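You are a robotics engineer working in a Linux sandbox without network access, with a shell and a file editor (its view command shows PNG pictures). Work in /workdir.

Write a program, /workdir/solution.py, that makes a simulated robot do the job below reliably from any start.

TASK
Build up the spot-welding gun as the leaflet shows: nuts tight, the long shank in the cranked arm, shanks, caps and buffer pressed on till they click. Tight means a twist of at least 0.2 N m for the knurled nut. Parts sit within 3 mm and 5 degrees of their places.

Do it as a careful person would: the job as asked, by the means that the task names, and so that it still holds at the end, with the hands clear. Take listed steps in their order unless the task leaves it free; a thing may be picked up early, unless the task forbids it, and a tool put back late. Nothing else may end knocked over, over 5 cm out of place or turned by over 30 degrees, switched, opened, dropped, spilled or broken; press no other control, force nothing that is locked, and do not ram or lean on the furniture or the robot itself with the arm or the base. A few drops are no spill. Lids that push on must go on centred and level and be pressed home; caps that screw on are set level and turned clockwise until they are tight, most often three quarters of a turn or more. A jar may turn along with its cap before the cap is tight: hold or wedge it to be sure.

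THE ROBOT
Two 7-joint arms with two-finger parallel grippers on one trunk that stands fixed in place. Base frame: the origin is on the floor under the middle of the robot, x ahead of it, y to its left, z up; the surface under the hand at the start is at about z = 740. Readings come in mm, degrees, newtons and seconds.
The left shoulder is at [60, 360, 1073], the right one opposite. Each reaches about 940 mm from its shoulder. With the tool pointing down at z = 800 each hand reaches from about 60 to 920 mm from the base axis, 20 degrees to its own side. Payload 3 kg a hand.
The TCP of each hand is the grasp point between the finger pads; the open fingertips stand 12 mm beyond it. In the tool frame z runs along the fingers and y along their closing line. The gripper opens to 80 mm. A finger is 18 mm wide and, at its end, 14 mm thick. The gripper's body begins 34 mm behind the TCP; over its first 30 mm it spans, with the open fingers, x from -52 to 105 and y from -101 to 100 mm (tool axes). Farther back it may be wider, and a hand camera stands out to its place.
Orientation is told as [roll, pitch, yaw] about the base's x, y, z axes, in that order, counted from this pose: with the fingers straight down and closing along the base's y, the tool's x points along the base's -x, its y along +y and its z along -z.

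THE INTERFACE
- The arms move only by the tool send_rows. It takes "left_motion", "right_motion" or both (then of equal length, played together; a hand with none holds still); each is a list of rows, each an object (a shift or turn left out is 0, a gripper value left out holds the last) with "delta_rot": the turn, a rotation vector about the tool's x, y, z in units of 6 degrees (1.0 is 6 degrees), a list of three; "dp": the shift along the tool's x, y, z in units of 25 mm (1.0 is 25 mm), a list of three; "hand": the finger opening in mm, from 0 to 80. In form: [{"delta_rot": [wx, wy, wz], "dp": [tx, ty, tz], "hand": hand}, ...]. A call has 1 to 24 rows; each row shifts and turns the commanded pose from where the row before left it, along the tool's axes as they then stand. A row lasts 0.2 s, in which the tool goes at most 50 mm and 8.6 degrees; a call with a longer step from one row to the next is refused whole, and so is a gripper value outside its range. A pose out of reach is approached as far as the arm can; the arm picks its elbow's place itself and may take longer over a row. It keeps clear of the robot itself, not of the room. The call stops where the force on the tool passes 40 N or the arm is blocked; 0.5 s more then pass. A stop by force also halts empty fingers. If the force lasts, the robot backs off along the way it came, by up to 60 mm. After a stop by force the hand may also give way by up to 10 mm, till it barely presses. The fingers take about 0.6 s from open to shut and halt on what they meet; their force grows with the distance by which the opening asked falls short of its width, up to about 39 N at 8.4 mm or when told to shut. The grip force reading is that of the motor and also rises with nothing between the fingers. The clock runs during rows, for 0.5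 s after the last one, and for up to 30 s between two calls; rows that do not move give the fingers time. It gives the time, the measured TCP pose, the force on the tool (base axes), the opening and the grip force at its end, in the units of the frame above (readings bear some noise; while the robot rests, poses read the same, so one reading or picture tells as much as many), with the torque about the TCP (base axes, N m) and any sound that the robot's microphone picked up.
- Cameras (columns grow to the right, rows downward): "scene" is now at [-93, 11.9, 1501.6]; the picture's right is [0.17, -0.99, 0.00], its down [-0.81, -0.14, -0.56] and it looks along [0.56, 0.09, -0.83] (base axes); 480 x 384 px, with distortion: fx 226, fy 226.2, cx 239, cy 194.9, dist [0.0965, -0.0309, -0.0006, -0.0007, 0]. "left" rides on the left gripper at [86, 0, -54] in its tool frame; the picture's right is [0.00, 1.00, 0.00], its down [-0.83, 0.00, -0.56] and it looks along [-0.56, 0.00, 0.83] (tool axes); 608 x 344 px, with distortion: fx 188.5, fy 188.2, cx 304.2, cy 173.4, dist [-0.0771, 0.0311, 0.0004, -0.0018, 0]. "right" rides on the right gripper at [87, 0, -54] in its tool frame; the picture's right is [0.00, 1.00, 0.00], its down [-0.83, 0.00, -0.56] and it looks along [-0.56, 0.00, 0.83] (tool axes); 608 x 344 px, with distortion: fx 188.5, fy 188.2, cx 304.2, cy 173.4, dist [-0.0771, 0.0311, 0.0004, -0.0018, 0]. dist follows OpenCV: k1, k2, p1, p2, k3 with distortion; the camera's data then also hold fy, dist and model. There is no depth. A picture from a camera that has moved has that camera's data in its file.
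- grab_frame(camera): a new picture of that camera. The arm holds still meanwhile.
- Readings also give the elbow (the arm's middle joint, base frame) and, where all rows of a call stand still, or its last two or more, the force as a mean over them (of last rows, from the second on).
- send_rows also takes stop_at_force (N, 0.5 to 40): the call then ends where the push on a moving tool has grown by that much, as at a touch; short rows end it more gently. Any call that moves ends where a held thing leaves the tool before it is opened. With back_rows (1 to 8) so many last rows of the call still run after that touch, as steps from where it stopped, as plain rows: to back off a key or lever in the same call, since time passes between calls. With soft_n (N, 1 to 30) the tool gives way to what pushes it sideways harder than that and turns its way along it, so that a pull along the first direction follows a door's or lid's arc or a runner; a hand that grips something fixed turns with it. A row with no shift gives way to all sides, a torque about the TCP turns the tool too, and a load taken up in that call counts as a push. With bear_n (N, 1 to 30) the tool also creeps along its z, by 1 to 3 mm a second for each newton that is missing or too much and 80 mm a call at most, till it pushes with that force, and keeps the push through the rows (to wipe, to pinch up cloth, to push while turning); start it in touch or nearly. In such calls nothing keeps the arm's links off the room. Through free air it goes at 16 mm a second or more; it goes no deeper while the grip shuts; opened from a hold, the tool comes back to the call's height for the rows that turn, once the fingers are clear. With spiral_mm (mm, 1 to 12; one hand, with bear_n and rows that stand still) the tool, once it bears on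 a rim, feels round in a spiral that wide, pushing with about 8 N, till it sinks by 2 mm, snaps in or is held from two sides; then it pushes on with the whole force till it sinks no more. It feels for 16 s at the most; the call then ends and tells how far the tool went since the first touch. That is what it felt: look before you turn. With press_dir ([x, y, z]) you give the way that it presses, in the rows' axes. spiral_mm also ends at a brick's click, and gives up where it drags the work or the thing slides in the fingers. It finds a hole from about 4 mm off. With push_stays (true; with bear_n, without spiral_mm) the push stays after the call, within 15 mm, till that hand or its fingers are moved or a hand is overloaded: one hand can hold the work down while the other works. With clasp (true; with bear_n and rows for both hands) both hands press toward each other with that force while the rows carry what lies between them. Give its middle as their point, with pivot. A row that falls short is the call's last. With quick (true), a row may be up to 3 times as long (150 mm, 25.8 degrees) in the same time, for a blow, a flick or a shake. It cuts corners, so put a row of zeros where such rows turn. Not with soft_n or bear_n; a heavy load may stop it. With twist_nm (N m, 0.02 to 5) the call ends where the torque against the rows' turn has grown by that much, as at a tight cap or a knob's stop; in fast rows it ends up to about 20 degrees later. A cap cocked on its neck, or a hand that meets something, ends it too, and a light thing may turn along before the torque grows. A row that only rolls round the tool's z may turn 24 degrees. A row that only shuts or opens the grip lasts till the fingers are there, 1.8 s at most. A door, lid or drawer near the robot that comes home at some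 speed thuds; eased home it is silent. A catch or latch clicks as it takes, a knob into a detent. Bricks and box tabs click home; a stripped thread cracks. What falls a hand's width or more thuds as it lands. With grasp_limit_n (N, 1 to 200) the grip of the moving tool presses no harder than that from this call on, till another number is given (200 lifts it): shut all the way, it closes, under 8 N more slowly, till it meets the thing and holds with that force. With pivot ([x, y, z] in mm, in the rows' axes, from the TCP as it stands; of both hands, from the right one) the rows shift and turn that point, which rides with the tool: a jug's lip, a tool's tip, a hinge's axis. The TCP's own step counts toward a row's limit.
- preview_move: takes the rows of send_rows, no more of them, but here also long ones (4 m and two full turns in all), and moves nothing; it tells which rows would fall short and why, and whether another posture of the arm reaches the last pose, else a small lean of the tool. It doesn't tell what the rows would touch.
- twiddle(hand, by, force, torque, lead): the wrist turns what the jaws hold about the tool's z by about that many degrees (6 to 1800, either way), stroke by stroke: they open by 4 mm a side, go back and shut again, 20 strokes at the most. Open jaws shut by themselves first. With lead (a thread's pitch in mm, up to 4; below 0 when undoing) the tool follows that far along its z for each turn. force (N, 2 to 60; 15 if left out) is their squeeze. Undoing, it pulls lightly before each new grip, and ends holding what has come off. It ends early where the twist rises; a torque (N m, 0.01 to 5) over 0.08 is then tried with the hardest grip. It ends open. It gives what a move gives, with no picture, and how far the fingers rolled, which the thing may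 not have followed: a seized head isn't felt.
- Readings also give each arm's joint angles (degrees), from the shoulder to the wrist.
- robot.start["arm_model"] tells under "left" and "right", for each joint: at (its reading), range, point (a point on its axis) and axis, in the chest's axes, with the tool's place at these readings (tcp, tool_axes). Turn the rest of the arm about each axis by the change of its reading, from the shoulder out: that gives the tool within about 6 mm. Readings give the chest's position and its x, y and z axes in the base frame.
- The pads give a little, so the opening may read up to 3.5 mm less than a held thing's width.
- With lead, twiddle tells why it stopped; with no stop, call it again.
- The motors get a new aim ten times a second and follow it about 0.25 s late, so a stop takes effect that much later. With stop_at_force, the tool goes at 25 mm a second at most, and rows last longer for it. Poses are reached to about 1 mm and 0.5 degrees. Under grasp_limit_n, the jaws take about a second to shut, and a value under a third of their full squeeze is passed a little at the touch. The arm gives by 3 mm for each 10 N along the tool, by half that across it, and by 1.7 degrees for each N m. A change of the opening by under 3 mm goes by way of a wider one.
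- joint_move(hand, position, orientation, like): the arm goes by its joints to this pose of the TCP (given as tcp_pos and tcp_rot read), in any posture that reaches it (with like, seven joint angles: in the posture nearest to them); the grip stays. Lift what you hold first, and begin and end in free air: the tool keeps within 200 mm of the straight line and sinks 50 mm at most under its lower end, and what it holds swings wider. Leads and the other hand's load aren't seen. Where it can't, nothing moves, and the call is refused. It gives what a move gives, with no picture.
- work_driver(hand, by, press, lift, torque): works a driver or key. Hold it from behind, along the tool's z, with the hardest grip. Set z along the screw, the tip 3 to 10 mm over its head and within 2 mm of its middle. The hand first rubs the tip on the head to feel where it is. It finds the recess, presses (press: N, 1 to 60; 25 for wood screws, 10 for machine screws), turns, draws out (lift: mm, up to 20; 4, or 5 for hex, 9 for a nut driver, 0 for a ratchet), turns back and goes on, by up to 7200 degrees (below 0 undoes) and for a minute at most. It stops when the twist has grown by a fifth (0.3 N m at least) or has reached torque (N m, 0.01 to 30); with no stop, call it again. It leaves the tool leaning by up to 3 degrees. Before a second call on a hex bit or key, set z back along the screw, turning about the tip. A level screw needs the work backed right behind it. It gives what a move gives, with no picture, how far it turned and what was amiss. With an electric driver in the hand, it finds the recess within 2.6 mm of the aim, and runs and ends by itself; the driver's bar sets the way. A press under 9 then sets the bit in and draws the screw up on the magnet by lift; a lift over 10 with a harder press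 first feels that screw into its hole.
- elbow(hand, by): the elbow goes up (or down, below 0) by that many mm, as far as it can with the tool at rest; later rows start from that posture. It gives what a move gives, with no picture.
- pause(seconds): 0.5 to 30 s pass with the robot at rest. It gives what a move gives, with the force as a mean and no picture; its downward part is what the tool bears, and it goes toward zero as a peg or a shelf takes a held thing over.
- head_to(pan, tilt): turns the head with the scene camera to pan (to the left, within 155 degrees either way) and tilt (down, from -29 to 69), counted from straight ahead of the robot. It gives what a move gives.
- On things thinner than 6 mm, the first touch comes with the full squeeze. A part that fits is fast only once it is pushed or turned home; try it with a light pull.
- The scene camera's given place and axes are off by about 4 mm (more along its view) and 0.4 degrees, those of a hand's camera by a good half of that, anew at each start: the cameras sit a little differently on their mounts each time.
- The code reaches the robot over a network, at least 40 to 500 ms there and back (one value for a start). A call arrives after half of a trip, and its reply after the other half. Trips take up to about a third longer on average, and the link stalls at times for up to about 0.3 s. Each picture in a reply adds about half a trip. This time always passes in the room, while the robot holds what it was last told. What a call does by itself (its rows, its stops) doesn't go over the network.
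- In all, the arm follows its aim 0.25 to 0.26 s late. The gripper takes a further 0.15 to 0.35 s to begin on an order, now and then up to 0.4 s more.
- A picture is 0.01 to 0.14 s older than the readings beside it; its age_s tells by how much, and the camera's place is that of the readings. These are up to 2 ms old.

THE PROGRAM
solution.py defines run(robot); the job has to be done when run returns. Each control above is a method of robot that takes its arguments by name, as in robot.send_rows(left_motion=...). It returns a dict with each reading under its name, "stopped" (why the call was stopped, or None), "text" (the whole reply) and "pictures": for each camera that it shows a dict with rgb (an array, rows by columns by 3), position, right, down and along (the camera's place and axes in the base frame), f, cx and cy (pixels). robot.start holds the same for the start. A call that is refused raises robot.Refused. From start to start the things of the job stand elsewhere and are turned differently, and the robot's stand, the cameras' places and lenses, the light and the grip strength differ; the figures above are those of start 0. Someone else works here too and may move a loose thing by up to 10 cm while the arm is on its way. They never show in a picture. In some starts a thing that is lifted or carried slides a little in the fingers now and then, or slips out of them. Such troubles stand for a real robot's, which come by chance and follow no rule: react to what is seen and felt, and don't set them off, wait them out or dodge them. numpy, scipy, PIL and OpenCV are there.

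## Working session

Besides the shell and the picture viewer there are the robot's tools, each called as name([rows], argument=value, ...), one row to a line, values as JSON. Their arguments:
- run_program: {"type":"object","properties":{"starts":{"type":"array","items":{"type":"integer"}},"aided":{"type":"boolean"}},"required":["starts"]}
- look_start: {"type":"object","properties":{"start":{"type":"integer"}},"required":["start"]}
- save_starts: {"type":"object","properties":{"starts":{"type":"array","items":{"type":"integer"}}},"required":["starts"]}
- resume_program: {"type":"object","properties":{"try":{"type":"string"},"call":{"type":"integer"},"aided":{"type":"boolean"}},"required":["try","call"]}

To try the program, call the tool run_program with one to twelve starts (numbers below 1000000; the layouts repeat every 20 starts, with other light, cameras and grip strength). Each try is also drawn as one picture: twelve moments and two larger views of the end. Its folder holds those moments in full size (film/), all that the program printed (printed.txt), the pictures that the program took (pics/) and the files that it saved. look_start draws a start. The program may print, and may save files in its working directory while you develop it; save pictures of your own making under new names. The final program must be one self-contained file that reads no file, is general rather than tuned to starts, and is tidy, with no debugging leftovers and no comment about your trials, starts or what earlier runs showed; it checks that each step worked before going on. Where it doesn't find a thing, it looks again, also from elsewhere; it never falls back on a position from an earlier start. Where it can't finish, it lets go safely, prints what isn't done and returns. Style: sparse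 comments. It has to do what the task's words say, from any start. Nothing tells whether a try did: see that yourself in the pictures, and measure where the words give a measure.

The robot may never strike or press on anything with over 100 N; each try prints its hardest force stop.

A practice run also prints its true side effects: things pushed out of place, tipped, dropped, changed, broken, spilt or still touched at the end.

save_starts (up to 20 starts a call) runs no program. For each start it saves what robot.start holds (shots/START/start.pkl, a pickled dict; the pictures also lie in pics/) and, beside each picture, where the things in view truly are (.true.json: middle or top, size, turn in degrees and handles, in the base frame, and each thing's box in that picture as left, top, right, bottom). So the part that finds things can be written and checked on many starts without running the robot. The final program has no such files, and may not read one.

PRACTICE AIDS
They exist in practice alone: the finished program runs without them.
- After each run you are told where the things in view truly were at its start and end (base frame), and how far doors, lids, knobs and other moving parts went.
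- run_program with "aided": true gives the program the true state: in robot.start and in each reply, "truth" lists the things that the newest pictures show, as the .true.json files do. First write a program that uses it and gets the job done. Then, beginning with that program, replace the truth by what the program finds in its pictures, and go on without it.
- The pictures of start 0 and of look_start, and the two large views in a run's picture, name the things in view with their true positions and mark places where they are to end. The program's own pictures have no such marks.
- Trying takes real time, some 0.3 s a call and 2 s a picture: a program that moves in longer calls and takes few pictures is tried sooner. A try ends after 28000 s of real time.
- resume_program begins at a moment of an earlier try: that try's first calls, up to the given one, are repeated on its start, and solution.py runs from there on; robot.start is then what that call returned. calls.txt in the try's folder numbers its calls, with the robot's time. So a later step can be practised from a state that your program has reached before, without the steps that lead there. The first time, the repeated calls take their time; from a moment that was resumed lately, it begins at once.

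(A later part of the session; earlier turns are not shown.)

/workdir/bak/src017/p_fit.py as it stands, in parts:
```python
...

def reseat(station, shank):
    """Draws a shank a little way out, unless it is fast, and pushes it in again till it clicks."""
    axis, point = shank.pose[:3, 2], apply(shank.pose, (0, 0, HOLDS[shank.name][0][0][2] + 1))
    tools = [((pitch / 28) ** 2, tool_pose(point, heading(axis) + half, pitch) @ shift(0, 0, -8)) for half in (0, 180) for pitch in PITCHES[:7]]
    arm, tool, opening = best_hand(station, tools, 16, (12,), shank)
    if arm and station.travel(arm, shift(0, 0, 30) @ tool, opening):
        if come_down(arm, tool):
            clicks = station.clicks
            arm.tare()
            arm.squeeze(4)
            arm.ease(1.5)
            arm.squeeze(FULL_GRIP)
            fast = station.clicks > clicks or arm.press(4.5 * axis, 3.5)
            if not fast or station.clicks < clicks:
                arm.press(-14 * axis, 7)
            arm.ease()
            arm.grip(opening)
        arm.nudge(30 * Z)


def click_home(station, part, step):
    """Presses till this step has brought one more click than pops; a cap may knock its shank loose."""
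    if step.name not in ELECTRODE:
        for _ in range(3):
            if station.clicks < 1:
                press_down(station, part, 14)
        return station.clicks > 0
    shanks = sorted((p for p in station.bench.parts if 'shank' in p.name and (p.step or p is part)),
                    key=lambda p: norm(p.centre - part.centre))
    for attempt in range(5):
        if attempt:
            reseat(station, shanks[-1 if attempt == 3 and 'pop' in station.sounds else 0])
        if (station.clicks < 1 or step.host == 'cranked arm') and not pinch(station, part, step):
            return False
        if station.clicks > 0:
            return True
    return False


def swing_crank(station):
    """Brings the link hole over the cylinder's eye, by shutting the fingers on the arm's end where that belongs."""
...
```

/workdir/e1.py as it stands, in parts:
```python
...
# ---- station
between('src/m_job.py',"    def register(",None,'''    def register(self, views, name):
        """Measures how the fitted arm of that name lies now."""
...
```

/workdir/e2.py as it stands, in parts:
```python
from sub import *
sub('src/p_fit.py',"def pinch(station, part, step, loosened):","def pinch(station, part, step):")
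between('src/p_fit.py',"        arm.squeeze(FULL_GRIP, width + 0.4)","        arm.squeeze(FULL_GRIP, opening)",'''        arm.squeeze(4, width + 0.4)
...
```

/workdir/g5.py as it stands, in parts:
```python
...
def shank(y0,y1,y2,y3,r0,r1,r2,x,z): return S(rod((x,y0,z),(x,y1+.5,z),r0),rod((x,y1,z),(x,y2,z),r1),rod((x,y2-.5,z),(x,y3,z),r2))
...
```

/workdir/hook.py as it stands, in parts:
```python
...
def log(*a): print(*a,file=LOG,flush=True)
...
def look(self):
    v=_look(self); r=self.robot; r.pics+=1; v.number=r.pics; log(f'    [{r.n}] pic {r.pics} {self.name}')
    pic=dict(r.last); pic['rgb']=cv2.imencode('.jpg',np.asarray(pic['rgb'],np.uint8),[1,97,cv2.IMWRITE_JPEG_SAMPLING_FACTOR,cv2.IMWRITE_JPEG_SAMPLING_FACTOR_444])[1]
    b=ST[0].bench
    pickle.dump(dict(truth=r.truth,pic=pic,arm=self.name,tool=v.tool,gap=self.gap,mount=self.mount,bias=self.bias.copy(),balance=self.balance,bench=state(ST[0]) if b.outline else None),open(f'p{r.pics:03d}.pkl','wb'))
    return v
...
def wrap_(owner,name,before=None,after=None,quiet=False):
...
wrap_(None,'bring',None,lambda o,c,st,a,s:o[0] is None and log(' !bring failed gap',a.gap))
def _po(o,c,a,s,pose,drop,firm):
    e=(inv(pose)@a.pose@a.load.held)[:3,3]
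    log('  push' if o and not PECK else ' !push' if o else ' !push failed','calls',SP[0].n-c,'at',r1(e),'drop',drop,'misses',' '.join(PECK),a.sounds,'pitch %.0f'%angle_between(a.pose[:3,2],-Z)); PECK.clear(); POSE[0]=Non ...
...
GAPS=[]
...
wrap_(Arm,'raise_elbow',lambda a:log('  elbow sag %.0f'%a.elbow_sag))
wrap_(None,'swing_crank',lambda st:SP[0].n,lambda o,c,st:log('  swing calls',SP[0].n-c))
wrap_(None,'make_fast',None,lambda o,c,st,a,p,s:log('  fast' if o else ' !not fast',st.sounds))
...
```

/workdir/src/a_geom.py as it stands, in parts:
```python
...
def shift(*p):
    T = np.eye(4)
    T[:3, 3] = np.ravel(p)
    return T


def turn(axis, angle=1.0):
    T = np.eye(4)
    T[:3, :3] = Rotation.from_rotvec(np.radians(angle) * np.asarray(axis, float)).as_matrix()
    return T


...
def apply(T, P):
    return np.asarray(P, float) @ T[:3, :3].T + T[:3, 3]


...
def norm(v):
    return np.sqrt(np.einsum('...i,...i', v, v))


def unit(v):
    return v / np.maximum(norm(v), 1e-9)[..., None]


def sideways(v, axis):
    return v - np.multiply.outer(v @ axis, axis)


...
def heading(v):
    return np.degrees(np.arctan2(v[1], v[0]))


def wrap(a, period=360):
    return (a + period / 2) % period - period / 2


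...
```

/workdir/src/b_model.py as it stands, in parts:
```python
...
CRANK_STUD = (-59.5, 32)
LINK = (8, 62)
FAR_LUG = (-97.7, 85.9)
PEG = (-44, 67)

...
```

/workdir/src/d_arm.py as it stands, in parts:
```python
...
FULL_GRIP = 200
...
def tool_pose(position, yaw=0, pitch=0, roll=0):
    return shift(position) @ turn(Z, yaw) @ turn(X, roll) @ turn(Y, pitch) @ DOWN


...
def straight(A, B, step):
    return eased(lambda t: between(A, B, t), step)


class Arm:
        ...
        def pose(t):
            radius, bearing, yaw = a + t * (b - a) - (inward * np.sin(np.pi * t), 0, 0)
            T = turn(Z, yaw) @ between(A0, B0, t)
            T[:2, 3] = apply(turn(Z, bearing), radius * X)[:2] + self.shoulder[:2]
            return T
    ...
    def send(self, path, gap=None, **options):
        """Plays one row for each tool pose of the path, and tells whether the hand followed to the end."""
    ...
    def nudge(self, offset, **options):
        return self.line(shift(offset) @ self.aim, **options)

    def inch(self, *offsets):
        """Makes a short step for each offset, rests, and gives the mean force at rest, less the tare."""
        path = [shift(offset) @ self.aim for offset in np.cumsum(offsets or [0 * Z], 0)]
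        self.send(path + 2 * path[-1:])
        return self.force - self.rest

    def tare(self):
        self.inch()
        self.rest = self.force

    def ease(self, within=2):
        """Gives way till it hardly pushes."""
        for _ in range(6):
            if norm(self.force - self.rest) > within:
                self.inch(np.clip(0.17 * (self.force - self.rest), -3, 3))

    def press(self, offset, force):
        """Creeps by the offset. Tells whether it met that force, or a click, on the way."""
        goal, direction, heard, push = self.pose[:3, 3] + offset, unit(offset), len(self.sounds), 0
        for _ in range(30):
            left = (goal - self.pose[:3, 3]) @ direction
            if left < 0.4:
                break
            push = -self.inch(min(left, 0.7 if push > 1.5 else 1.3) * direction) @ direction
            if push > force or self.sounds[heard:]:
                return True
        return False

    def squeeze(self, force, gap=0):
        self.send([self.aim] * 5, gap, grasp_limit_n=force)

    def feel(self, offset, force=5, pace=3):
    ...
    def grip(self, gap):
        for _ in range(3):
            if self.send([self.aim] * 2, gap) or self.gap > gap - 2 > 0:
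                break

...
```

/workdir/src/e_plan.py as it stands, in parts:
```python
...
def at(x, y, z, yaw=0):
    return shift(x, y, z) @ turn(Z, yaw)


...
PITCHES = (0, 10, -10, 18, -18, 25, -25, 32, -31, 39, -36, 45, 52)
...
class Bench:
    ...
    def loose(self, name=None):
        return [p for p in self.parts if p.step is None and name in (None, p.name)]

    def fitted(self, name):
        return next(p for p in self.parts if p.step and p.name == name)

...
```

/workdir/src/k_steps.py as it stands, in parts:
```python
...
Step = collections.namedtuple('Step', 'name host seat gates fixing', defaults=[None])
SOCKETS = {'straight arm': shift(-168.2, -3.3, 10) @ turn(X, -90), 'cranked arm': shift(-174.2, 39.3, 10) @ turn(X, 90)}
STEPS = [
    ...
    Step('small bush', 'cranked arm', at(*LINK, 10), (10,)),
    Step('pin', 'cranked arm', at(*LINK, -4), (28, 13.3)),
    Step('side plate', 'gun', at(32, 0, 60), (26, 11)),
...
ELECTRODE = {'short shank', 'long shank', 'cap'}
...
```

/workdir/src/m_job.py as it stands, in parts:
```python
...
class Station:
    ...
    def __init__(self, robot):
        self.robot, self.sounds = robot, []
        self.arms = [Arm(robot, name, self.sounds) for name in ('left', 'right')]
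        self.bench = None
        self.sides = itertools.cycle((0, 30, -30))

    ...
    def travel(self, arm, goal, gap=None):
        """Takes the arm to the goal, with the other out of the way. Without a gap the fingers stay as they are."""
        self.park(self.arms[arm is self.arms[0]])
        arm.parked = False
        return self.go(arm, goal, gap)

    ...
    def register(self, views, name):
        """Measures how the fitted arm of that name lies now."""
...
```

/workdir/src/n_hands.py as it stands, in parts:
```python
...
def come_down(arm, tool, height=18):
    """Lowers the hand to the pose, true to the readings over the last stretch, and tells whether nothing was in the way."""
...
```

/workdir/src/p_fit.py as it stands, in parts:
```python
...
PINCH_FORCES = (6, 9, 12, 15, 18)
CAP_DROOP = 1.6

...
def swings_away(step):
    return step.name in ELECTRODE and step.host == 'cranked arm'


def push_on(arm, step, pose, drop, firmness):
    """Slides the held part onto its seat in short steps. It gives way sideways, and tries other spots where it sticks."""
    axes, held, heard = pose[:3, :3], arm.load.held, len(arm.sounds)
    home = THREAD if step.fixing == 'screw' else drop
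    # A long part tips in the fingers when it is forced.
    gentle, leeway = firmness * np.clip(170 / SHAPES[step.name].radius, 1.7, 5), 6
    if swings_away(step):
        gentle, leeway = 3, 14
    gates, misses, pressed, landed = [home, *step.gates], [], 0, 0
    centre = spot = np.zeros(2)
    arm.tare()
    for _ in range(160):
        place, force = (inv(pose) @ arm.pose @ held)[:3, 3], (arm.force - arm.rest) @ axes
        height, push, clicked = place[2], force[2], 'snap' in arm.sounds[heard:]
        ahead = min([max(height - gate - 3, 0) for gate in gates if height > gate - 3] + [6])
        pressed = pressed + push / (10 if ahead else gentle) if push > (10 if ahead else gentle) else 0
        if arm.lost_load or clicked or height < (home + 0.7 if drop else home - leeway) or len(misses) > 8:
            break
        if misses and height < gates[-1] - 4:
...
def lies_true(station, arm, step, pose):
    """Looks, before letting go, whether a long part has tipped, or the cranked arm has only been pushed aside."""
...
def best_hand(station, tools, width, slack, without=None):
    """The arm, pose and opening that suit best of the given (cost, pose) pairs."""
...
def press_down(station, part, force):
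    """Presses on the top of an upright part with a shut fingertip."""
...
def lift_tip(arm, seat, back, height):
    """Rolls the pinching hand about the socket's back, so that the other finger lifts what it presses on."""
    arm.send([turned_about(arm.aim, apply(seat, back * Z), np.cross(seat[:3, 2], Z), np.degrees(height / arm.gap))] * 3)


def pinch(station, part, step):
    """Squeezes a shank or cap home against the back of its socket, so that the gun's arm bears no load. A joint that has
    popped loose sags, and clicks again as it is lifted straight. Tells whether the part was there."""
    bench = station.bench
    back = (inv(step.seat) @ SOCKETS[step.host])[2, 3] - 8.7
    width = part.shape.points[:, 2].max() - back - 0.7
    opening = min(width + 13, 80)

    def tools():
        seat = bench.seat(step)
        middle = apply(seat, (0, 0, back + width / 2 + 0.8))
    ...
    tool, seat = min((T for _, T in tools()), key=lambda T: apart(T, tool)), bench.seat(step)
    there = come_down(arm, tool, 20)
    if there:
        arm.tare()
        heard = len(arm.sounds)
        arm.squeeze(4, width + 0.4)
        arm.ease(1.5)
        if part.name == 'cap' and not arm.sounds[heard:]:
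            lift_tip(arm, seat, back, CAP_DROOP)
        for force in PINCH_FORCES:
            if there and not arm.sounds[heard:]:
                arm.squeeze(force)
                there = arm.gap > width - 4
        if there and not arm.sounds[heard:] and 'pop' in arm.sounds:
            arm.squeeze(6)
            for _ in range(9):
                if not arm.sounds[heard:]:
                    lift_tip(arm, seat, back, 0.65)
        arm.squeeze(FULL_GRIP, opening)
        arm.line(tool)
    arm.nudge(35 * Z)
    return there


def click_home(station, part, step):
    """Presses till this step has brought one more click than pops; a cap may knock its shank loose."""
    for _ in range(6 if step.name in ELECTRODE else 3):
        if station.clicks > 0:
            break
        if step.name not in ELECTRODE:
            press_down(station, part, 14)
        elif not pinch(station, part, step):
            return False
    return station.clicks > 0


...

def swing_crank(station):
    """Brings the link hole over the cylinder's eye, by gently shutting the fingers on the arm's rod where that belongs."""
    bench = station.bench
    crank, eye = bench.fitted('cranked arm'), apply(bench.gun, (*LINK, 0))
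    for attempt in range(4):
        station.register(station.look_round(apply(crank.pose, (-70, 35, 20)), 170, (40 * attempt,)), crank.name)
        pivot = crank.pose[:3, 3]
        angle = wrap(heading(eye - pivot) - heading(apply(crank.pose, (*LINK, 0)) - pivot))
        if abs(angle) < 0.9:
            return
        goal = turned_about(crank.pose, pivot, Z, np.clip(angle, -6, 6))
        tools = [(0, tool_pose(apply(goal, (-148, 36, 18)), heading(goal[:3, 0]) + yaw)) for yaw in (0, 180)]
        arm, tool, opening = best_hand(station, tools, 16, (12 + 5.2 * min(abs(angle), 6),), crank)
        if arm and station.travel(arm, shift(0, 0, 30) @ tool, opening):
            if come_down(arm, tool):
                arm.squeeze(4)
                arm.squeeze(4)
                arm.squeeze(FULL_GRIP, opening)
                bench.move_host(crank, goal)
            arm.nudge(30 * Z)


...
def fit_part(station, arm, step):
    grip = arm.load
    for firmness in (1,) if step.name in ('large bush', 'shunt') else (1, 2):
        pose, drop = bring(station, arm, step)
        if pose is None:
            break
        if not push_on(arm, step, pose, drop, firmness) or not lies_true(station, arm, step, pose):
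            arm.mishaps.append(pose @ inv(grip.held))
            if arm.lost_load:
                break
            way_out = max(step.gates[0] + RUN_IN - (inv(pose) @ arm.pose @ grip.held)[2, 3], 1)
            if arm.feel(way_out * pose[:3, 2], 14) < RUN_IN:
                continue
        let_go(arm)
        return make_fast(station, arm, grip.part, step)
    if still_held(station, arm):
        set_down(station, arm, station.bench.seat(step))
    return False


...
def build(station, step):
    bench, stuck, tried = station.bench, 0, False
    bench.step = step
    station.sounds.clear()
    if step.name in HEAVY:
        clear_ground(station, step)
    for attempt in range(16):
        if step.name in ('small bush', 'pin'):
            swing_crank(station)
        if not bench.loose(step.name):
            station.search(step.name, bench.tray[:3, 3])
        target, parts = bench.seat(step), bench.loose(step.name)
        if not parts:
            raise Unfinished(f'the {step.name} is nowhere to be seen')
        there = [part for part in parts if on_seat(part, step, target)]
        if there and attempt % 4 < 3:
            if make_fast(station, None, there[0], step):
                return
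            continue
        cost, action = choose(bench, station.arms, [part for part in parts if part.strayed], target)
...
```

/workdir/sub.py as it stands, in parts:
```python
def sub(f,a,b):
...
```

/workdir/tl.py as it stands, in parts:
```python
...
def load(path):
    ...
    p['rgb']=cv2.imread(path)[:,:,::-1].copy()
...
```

```bash
cd /workdir && cat > /tmp/ed1.py <<'EOF'
from sub import sub
P='src/p_fit.py'
sub('src/d_arm.py', '''        """Creeps by the offset. Tells whether it met that force, or a click, on the way."""
        goal, direction, heard, push = self.pose[:3, 3] + offset, unit(offset), len(self.sounds), 0
        for _ in range(30):
            left = (goal - self.pose[:3, 3]) @ direction
            if left < 0.4:
                break
            push = -self.inch(min(left, 0.7 if push > 1.5 else 1.3) * direction) @ direction
            if push > force or self.sounds[heard:]:
                return True
        return False

    def squeeze(self, force, gap=0):
        self.send([self.aim] * 5, gap, grasp_limit_n=force)
''', '''        """Creeps by the offset, giving way sideways. Tells whether it met that force, or a click, on the way."""
        goal, direction, heard = self.pose[:3, 3] + offset, unit(offset), len(self.sounds)
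        push, aside = 0, 0 * Z
        for _ in range(30):
            left = (goal - self.pose[:3, 3]) @ direction
            if left < 0.4:
                break
            felt = self.inch(min(left, 0.7 if push > 1.5 else 1.3) * direction + 0.12 * aside * (norm(aside) > 1.5))
            push = -felt @ direction
            aside = felt + push * direction
            if push > force or self.sounds[heard:]:
                return True
        return False

    def squeeze(self, force, gap=0):
        self.send([self.aim] * 5, gap, grasp_limit_n=force)

    def release(self, gap):
        """Opens from a light squeeze, and only then allows the full grip again."""
        self.grip(gap)
        self.send([self.aim], gap, grasp_limit_n=FULL_GRIP)
''')
sub(P, '''def push_on(arm, step, pose, drop, firmness):''', '''def push_on(arm, step, pose, drop, firmness, lift):''')
sub(P, '''    centre = spot = np.zeros(2)
''', '''    centre = spot = lift * axes[2, :2]
''')
sub(P, '''        if not push_on(arm, step, pose, drop, firmness) or not lies_true(station, arm, step, pose):''',
'''        lift = next(station.lifts) if swings_away(step) else 0
        if not push_on(arm, step, pose, drop, firmness, lift) or not lies_true(station, arm, step, pose):''')
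sub(P, '''    bench.step = step
    station.sounds.clear()
''', '''    bench.step, station.lifts = step, itertools.cycle((0, -1.3, 1.3))
    station.sounds.clear()
''')
sub(P, '''        if step.name in ('small bush', 'pin'):
            swing_crank(station)
''', '''        if step.name in ('small bush', 'pin'):
            swing_crank(station, LINK, 0.9)
        elif tried and swings_away(step):
            swing_crank(station, CRANK_END, 1.5)
''')
sub('src/m_job.py', '''        self.bench = None
        self.sides''', '''        self.bench = self.lifts = None
        self.sides''')
sub('src/b_model.py', '''LINK = (8, 62)
''', '''LINK = (8, 62)
CRANK_END = (-173.7, 39.3)
''')
sub('src/k_steps.py', '''shift(-174.2, 39.3, 10) @ turn(X, 90)''', '''shift(*CRANK_END, 10.3) @ turn(X, 90)''')
sub('src/k_steps.py', '''at(*LINK, -4), (28, 13.3))''', '''at(*LINK, -2.2), (26.2, 11.5))''')
sub(P, '''    """Squeezes a shank or cap home against the back of its socket, so that the gun's arm bears no load. A joint that has
    popped loose sags, and clicks again as it is lifted straight. Tells whether the part was there."""''',
'''    """Squeezes a shank or cap home against the back of its socket, so that the gun's arm bears no load.
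    Tells whether the part was there."""''')
sub(P, '''        if there and not arm.sounds[heard:] and 'pop' in arm.sounds:
            arm.squeeze(6)
            for _ in range(9):
                if not arm.sounds[heard:]:
                    lift_tip(arm, seat, back, 0.65)
        arm.squeeze(FULL_GRIP, opening)
''', '''        arm.release(opening)
''')
sub(P, '''lift_tip(arm, seat, back, CAP_DROOP)''', '''lift_tip(arm, seat, back, DROOP * width)''')
sub(P, '''CAP_DROOP = 1.6''', '''DROOP = 0.02''')
sub(P, '''def click_home(station, part, step):
    """Presses till this step has brought one more click than pops; a cap may knock its shank loose."""
    for _ in range(6 if step.name in ELECTRODE else 3):
        if station.clicks > 0:
            break
        if step.name not in ELECTRODE:
            press_down(station, part, 14)
        elif not pinch(station, part, step):
            return False
    return station.clicks > 0
''', '''def reseat(station, shank):
    """A shank that has popped loose clicks only after it has been drawn out a little. One that resists is left as it is."""
    axis, long = shank.pose[:3, 2], shank.name == 'long shank'
    point = apply(shank.pose, (0, 0, 29 if long else 26.5))
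    tools = [((pitch / 28) ** 2, tool_pose(point, heading(axis) + half, pitch) @ shift(0, 0, -8))
             for half in (0, 180) for pitch in PITCHES[:7]]
    arm, tool, opening = best_hand(station, tools, 16, (12,), shank)
    if arm and station.travel(arm, shift(0, 0, 30) @ tool, opening):
        if come_down(arm, tool):
            clicks = station.clicks
            arm.tare()
            arm.squeeze(4)
            arm.ease(1.5)
            arm.squeeze(15)
            # The cranked arm comes along by its play.
            fast = station.clicks > clicks or arm.press((9 if long else 4.5) * axis, 3.5)
            if not fast or station.clicks < clicks:
                arm.press(-(22 if long else 14) * axis, 7)
            arm.ease()
            arm.release(opening)
        arm.nudge(30 * Z)


def click_home(station, part, step):
    """Presses till this step has brought one more click than pops; a cap may knock a shank loose."""
    if step.name not in ELECTRODE:
        for _ in range(3):
            if station.clicks < 1:
                press_down(station, part, 14)
        return station.clicks > 0
    shanks = sorted((p for p in station.bench.parts if 'shank' in p.name and (p.step or p is part)),
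                    key=lambda p: norm(p.centre - part.centre))
    for attempt in range(6):
        if attempt and station.clicks < 1:
            station.register([arm.look() for arm in station.arms if not arm.parked], step.host)
            reseat(station, shanks[-1 if attempt == 3 and 'pop' in station.sounds else 0])
        if station.clicks < 1 and not pinch(station, part, step):
            return False
    return station.clicks > 0
''')
sub(P, '''def swing_crank(station):
    """Brings the link hole over the cylinder's eye, by gently shutting the fingers on the arm's rod where that belongs."""
    bench = station.bench
    crank, eye = bench.fitted('cranked arm'), apply(bench.gun, (*LINK, 0))''', '''def swing_crank(station, point, within):
    """Brings a point of the cranked arm to its place, by gently shutting the fingers on the arm's rod where that belongs."""
    bench = station.bench
    crank, place = bench.fitted('cranked arm'), apply(bench.gun, (*point, 0))''')
sub(P, '''        angle = wrap(heading(eye - pivot) - heading(apply(crank.pose, (*LINK, 0)) - pivot))
        if abs(angle) < 0.9:''', '''        angle = wrap(heading(place - pivot) - heading(apply(crank.pose, (*point, 0)) - pivot))
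        if abs(angle) < within:''')
sub(P, '''                arm.squeeze(FULL_GRIP, opening)
''', '''                arm.release(opening)
''')
sub(P, '''        swing_crank(station)
        check_pin''', '''        swing_crank(station, CRANK_END, 0.6)
        check_pin''')
H='hook.py'
sub(H, "def _po(o,c,a,s,pose,drop,firm):", "def _po(o,c,a,s,pose,drop,firm,lift):")
sub(H, "wrap_(None,'swing_crank',lambda st:SP[0].n,lambda o,c,st:log('  swing calls',SP[0].n-c))", "wrap_(None,'swing_crank',lambda st,*a:SP[0].n,lambda o,c,st,*a:log('  swing calls',SP[0].n-c))\nwrap_(None,'reseat',lambda *a:GAPS.clear(),lambda o,c,st,p:log(' !reseat',p.name,' '.join(GAPS),st.sounds))")
EOF
export PYTHONPATH=.:$PYTHONPATH; python /tmp/ed1.py; grep -n "HOLDS" -A14 src/e_plan.py | head -40; grep -n "def move_host" -A14 src/*.py; grep -n "def seat" -A8 src/*.py
```

```text
15:HOLDS = {
16-    'straight arm': [((x, 0, 10), Y, 16, 7, abs(x + 63) / 6) for x in (-63, -53, -73, -85)],
17-    'clamp plate': [((x, 0, 5), Y, 24, 4, abs(x) / 12) for x in (0, -12, 12, -22, 22)] + [((0, 0, 5), X, 66, 4, 2)],
18-    'nut': [((0, 0, 10), None, 25.2, 6, 0), ((0, 0, 11.5), None, 25.2, 3, 2)],
19-    'buffer': [((0, 0, 11), None, 18, 7, 0), ((0, 0, 13), None, 18, 4, 1.5), ((0, 0, 5), None, 18, 4, 3)],
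20-    'washer': [((0, 0, 2.4), None, 34, 8, 0)],
21-    'sleeve': [((0, 0, 21), None, 19.6, 8, 0), ((0, 0, 25), None, 19.6, 4, 1.5)],
22-    'cranked arm': [((*CRANK_STUD, 30), across(a), 7.6, 5, abs(a - 116) / 40) for a in (116, 86, 146, 56, 176, 26)]
23-    + [((*s * across(151)[:2], 10), across(61), 37.4 - s / 8, 7, 3 + abs(s - 63) / 6) for s in (63, 56, 48)],
24-    'large bush': [((0, 0, 22), None, 30, 4, 0), ((0, 0, 5), None, 17.4, 4, 2)],
25-    'small bush': [((0, 0, 12), None, 20, 4, 0), ((0, 0, 2), None, 11.4, 3, 3)],
26-    'pin': [((0, 0, 33), None, 18, 4, 0)],
27-    'side plate': [((x, 0, 5), Y, 32, 4, abs(x) / 12) for x in (0, -12, 12, -24, 24)],
28-    'shunt': [((-87, 10.3, 7), across(44), 16, 5.5, 0), ((-76, 3.7, 7), across(69), 14, 5.5, 0.7),
29-              ((-94, 20.7, 7), across(25.5), 15, 5.5, 1.5)],
--
34:ROUND = {name for name, holds in HOLDS.items() if holds[0][1] is None}
35-# One that lies on its side can also be taken by its two ends.
36-for _name in ROUND - {'washer'}:
37-    _length = SHAPES[_name].points[:, 2].max()
38:    HOLDS[_name].append(((0, 0, _length / 2), Z, _length, 4, 3))
39-TWO_WAY = {'clamp plate', 'side plate'}
40-# These tip in the fingers unless the hand stands square over them.
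41-HEAVY = {'straight arm', 'cranked arm', 'shunt'}
42-# The tilts at which a part can lie, the handiest first.
43-RESTS = {'nut': (0, 90, 180), 'buffer': (0, 90, 180), 'sleeve': (0, 90), 'large bush': (0, 73, 180), 'small bush': (0, 67, 180),
44-         'pin': (0, 79, 180), 'short shank': (90,), 'long shank': (90,), 'cap': (90, 0, 180), 'clamp plate': (0, 90)}
45-# How far over its seat a part may be let go.
46-DROPS = {'washer': (0, 8, 14), 'sleeve': (0, 6), 'large bush': (3,), 'small bush': (3,)}
47-PITCHES = (0, 10, -10, 18, -18, 25, -25, 32, -31, 39, -36, 45, 52)
48-
49-
50-class Part:
51-    def __init__(self, name, pose):
52-        self.name, self.shape, self.pose = name, SHAPES[name], pose
--
235:    for pose, hold in itertools.product(poses, HOLDS[part.name]):
236-        point, closing, width, past, _ = hold
237-        for tool in grip_poses(part, pose, apply(pose, point), closing):
238-            depth = min(past, (tool[2, 3] - ground - 0.7 - fingertip_drop(tool, width)) / -tool[2, 2])
src/e_plan.py:101:    def move_host(self, host, pose):
src/e_plan.py-102-        host.pose = pose
src/e_plan.py-103-        for part in self.parts:
src/e_plan.py-104-            if part.step and part.step.host == host.name:
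src/e_plan.py-105-                part.pose = self.seat(part.step)
src/e_plan.py-106-
src/e_plan.py-107-    def obstacles(self, near, reach, without=None, above=0):
src/e_plan.py-108-        """The solids within reach of a point that stand higher than a level."""
src/e_plan.py-109-        placed = [(s, T) for shape, T in self.things(without) for s in shape.solids
src/e_plan.py-110-                  if norm(apply(T, s.centre) - near) < reach + s.radius and apply(T, s.points)[:, 2].max() > above]
src/e_plan.py-111-        return Bulk(placed or [(LEAFLET.solids[0], self.leaflet)])
src/e_plan.py-112-
src/e_plan.py-113-    def ground(self, part):
src/e_plan.py-114-        """The level that the fingers have to stay above: the tray's pegs leave room under a part, its cradles take some."""
src/e_plan.py-115-        point = apply(inv(self.tray), (*part.centre[:2], BENCH_LEVEL + 4))
src/e_plan.py:94:    def seat(self, step):
src/e_plan.py-95-        T = (self.gun if step.host == 'gun' else self.fitted(step.host).pose) @ step.seat
src/e_plan.py-96-        if step.name == 'shunt':
src/e_plan.py-97-            terminal = apply(self.gun, (*STUDS['terminal'][:2], 55))
src/e_plan.py-98-            T = at(*terminal, heading(apply(T, (*FAR_LUG, 0)) - terminal) - heading(FAR_LUG))
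src/e_plan.py-99-        return T
src/e_plan.py-100-
src/e_plan.py-101-    def move_host(self, host, pose):
src/e_plan.py-102-        host.pose = pose
```

```bash
cd /workdir && cat src/h_parts.py
```

```text
# The paints in front of which each paint does not show.
HIDDEN_BY = {'copper': ['copper'], 'brass': ['brass'], 'red': ['red'], 'green': ['green'], 'black': ['black', 'grey'],
             'grey': ['grey', 'black', 'silver', 'steel'], 'silver': ['grey', 'silver', 'steel', 'white']}
BORES = {'sleeve': 6, 'washer': 6, 'large bush': 6, 'small bush': 4.2, 'nut': 4.2}
CELL = 4


def paints_of(shape):
    return sorted({s.paint for s in shape.solids} & set(HIDDEN_BY))


def evidence(view, paints):
    """For each paint and pixel: whether it shows, and whether it could be told from the known things there."""
    telling = [~np.isin(view.expected, [PAINTS.index(p) for p in HIDDEN_BY[paint] + [None]]) for paint in paints]
    telling = np.dstack([cv2.erode(t.astype(np.float32), np.ones((5, 5))) for t in telling])
    return paint_maps(view, paints), telling


def bench_outline(views):
    """The bench top, as a solid over all the ground that the pictures show in its colour."""
    P = level_grid(100, 1200, -800, 1000, BENCH_LEVEL, 8)
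    votes = np.zeros(P.shape[:2], np.float32)
    for view in views:
        ok = view.sees(P.reshape(-1, 3)).reshape(votes.shape) & (norm(P - view.eye) < 600)
        votes[ok] += view.sample(view.project(P[ok]), paint_maps(view, ['bench'])[..., 0]) - 0.5
    solid = cv2.morphologyEx((votes > 0.2).astype(np.uint8), cv2.MORPH_OPEN, np.ones((4, 4)))
    _, labels, stats, _ = cv2.connectedComponentsWithStats(solid)
    return Solid(prism(P[np.isin(labels, np.flatnonzero(stats[1:, 4] > 400) + 1)][:, :2], 0, 2000), edges=False)


class Volume:
    """Cells of the space over the bench, each with the pictures' agreement that a paint is there."""

    def __init__(self, views, paints, outline, centre, reach, height):
        low = np.maximum(centre - reach, outline.points.min(0))
        high = np.minimum(centre + reach, outline.points.max(0))
        ground = level_grid(low[0], high[0], low[1], high[1], BENCH_LEVEL + CELL / 2, CELL)
        self.size = (*ground.shape[:2], height // CELL)
        ground = ground.reshape(-1, 3).astype(np.float32)
        self.P = (ground[:, None] + CELL * np.outer(range(self.size[2]), Z).astype(np.float32)).reshape(-1, 3)
        over_bench = np.concatenate([outline.distance(rows) < 0 for rows in np.array_split(ground, 20)])
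        doubt, weight = np.zeros((2, len(paints), len(self.P)), np.float32)
        for view in views:
            shows, telling = (maps.transpose(2, 0, 1).copy() for maps in evidence(view, paints))
            for columns in np.array_split(np.flatnonzero(over_bench & (norm(ground - view.eye) < 420)), 12):
                index = (columns[:, None] * self.size[2] + np.arange(self.size[2])).ravel()
                uv, distance = view.project(self.P[index]), norm(self.P[index] - view.eye)
                ok = view.holds(uv) & (distance < np.minimum(view.sample(uv, view.depth) + 2, 400))
                index, uv, nearness = index[ok], uv[ok], (200 / distance[ok]) ** 2
                for k in range(len(paints)):
                    w = view.sample(uv, telling[k]) * nearness
                    doubt[k, index] += w * (1 - view.sample(uv, shows[k]))
                    weight[k, index] += w
        self.cells = {paint: np.exp(-3 * d / (w + 1e-3)) * w / (w + 0.1) for paint, d, w in zip(paints, doubt, weight)}

    def remove(self, part):
        ground = self.P[::self.size[2]] * (1, 1, 0)
        near = np.flatnonzero(norm((ground - part.centre)[:, :2]) < part.shape.radius + 8)
        distance = np.min([part.shape.distance(apply(inv(part.pose), ground[near] + z * Z)) for z in (part.floor + 4, part.centre[2])], 0)
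        for cells in self.cells.values():
            cells.reshape(len(ground), -1)[near[distance < 7]] = 0

    def matches(self, name, rotation):
        """The scores and places at which the part, so turned, fills cells of its paints and has none around it."""
        groups = template(name, rotation)
        paint, inside, _ = groups[0]
        anchor = inside[norm(inside - inside.mean(0)).argmin()]
        strides = np.array([self.size[1] * self.size[2], self.size[2], 1])
        index = np.flatnonzero(self.cells[paint] > 0.4)
        level = index % self.size[2] - anchor[2]
        ok = (level >= 0) & (level + max(g[1][:, 2].max() for g in groups) < self.size[2])
        index, score = index[ok], -0.01 * level[ok]
        for paint, inside, around in groups:
            for probes, weight in ((inside, 1), (around, -1)):
                offsets = (probes - anchor) @ strides
                score += weight / len(groups) / len(probes) * sum(self.cells[paint].take(index + k, mode='clip') for k in offsets)
        return score, self.P[index] - CELL * (anchor + Z / 2)


def standing(name, rotation):
    """The part's pose, so turned, with its middle over the origin and its lowest point at zero."""
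    shape, T = SHAPES[name], turn(Z, rotation[1]) @ turn(X, rotation[0])
    return shift(*-apply(T, shape.centre)[:2], -apply(T, shape.points)[:, 2].min()) @ T


@functools.cache
def template(name, rotation):
    shape, T = SHAPES[name], standing(name, rotation)
    corners = apply(T, shape.points) / CELL
    low, high = np.floor(corners.min(0) - (2, 2, 0)).astype(int), np.ceil(corners.max(0) + (3, 3, 0)).astype(int)
    cells = np.indices(high - low).reshape(3, -1).T + low
    P = apply(inv(T), (cells + Z / 2) * CELL)
    distances = np.array([s.distance(P) for s in shape.solids])
    groups = []
    for paint in paints_of(shape):
        own = distances[[s.paint == paint for s in shape.solids]].min(0)
        inside = cells[(own < 0.5) & (norm(P[:, :2]) >= BORES.get(name, 0))]
        around = cells[(own < 8) & (distances.min(0) > 3.5) & (cells[:, 2] >= inside[:, 2].min()) & (cells[:, 2] <= inside[:, 2].max())]
        groups.append((paint, *(np.random.default_rng(0).permutation(c)[:70] for c in (inside, around))))
    return groups


def rotations(name, tilts):
    yaws = range(0, 360, 20) if name in ROUND else range(0, 180 if name in TWO_WAY else 360, 5)
    return [(tilt, yaw) for tilt in tilts for yaw in ((0,) if name in ROUND and tilt % 180 == 0 else yaws)]


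def candidates(volume, name, tilts, count):
    """The likeliest poses of a part: for each of a few places, the best of each way to lie there."""
    found = []
    for rotation in rotations(name, tilts):
        score, places = volume.matches(name, rotation)
        for _ in range(count):
            if len(score) and score.max() > 0.15:
                k = score.argmax()
                found.append((score[k], rotation, places[k]))
                score[norm((places - places[k])[:, :2]) < 18] = 0
    found.sort(key=lambda f: -f[0])
    for _ in range(count):
        here = [f for f in found if norm((f[2] - found[0][2])[:2]) < 18]
        found = found and [f for f in found if norm((f[2] - found[0][2])[:2]) >= 18]
        taken = []
        for score, (tilt, yaw), place in here:
            alike = [y for t, y in taken if t == tilt]
            if score > here[0][0] - 0.3 and len(alike) < 2 and all(abs(wrap(y - yaw)) > 70 for y in alike):
                taken.append((tilt, yaw))
                yield shift(place) @ standing(name, (tilt, yaw))


def rested(bench, part):
    """The part's pose brought onto each surface under it that is near enough to bear it."""
    levels = [level for level in bench.levels_under(part.centre) if abs(level - part.floor) < 10]
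    return [on_bench(part.shape, part.pose, level) for level in levels] or [part.pose]


def nearest_views(views, point, count):
    seeing = [v for v in views if v.sees((point + 10 * unit(v.eye - point))[None], border=8)[0]]
    return sorted(seeing, key=lambda v: norm(v.eye - point))[:count]


def paint_scorer(views, shape, near, margin):
    """Rates poses near one: the share of the part's outline with its paint on the inside, less that with it outside too."""
    paints, windows = paints_of(shape), []
    for view in views:
        uv = view.project(apply(near, shape.points))
        low, high = (np.clip(corner, 0, view.size).astype(int) for corner in (uv.min(0) - margin, uv.max(0) + margin + 1))
        if (high - low).min() >= 8:
            window = view.window(low, high)
            shows, telling = evidence(window, paints)
            telling *= window.depth[..., None] > norm(apply(near, shape.centre) - view.eye) - shape.radius / 3
            windows.append((view, low, (shows * telling).transpose(2, 0, 1).copy(), telling.transpose(2, 0, 1).copy()))
    ends = np.cumsum([len(s.points) for s in shape.solids])[:-1]

    def score(T):
        total, count = 6.0, 12.0
        for view, low, shows, telling in windows:
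            masks = np.zeros((len(shape.solids), *shows.shape[1:]), np.uint8)
            corners = ((view.project(apply(T, shape.points)) - low) * 8).astype(np.int32)
            for mask, points in zip(masks, np.split(corners, ends)):
                cv2.fillConvexPoly(mask, cv2.convexHull(points), 1, shift=3)
            clear = 1 - cv2.dilate(masks.max(0), np.ones((3, 3)))
            for k, paint in enumerate(paints):
                own = masks[[s.paint == paint for s in shape.solids]].max(0)
                inside, outside = cv2.erode(own, np.ones((3, 3))) > 0, cv2.dilate(own, np.ones((11, 11))) * clear > 0
                total += shows[k][inside].sum()
                count += telling[k][inside].sum() + shows[k][outside].sum()
        return total / count
    return score


def match(views, shape, T):
    return np.sqrt(edge_score(views, shape, T)[0]) * paint_scorer(views, shape, T, 8)(T)


def refined(views, name, T, doubt):
    """The pose that fits the pictures best near T, and how well it fits."""
    shape = SHAPES[name]
    upright = name in ROUND and abs(T[2, 2]) > 0.95
    spread = (doubt, doubt, 0.3, 0, 0, 0 if upright else doubt * 90 / shape.radius)
    T = fit(views, shape, T, spread, (5, 3, 2, 1.5) if doubt > 2 else (2.5, 1.5, 1.5))
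    return T, match(views, shape, T)


def leaning(views, name, T):
    """The same for a part that may lean in any way."""
    shape = SHAPES[name]
    painted, P = paint_scorer(views, shape, T, 28), shape.points - shape.centre
    swings = np.array([min(260 / norm(sideways(P, axis)).max(), 18) for axis in (X, Y, Z)]) * (1, 1, name not in ROUND)

    def varied(T, v):
        return T @ shift(shape.centre) @ twist(v * (2, 2, 2, *swings)) @ shift(-shape.centre)

    T = climb(lambda T: -painted(T), T, varied, 160)[1]
    T = fit(views, shape, T, (2, 2, 2, *swings / 2), (4, 3, 2, 1.5), about=T @ shift(shape.centre))
    return T, match(views, shape, T)


def height_seen(views, shape, seat, top):
    """How well the pictures show the part on the axis of its seat, at most so far up, and its pose there."""
    options = []
    for height in np.arange(0, top + 4, 4):
        pose = fit(views, shape, seat @ shift(0, 0, height), (0.3, 0.3, 2, 0, 0, 0), (3, 2, 1.5), about=seat)
        options.append((match(views, shape, pose) + 0.05 * (height == 0), pose))
    return max(options, key=lambda o: o[0])


def sightings(volume, views, bench, name, count, fallen):
    """The poses in which the pictures may show such a part, each with its quality."""
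    found, shape, step, tilts = [], SHAPES[name], bench.step, RESTS.get(name, (0,))

    def near(T):
        return nearest_views(views, apply(T, shape.centre), 4)

    def note(pose, quality, bonus):
        part = Part(name, pose)
        if bench.admits(part):
            found.append((quality + bonus - 0.05 * min(sum(norm(part.centre - p) < 12 for p in bench.empty_grabs), 2), part))

    if step and step.name == name:
        quality, pose = height_seen(near(bench.seat(step)), shape, bench.seat(step), step.gates[0])
        found.append((quality + 0.05, Part(name, pose)))
    for T in [T for guess in candidates(volume, name, tilts, count) for T in rested(bench, Part(name, guess))]:
        for swing in ((0,) if name in ROUND else (0, 7, -7)) if near(T) else ():
            note(*refined(near(T), name, turned_about(T, apply(T, shape.centre), Z, swing), 3), 0.05 * (T[2, 2] > 0.99))
    if fallen and all(quality < 0.75 for quality, _ in found):
        for T in itertools.islice(candidates(volume, name, {*tilts, *((45, 90, 135) if name in ROUND else (-30, 30))}, 2), 14):
            if len(near(T)) > 1:
                note(*leaning(near(T), name, T), -0.07)
    return found


def identify(bench, views, names, centre, reach, fallen=False, sure=0):
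    """Looks for the named parts among what the bench's known things do not explain; the surest go first."""
    for view in views:
        view.expect(bench.things())
    paints = sorted({paint for name in names for paint in paints_of(SHAPES[name])})
    volume = Volume(views, paints, bench.outline, centre, reach, 112 if fallen else 48)
    names, parts = list(names), []

    @functools.cache
    def seen(name, _known):
        # Shadows look much like the grey sleeve.
        places = 9 if name == 'sleeve' else names.count(name) + 2 if name in ROUND else 1
        return sightings(volume, views, bench, name, places, fallen)

    for needed, large in ((0.5, True), (0.7, False), (0.6, False), (0.52, False), (0.42, True), (0.45, False)):
        found = [f for name in set(names) if (name not in ROUND) == large and needed >= sure for f in seen(name, len(parts))]
        for quality, part in sorted(found, key=lambda f: -f[0]):
            if quality > needed and part.name in names and not any(part.overlaps(other) for other in parts):
                part.pose = refined(nearest_views(views, part.centre, 7), part.name, part.pose, 3)[0]
                parts.append(part)
                names.remove(part.name)
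                volume.remove(part)
    return parts
```

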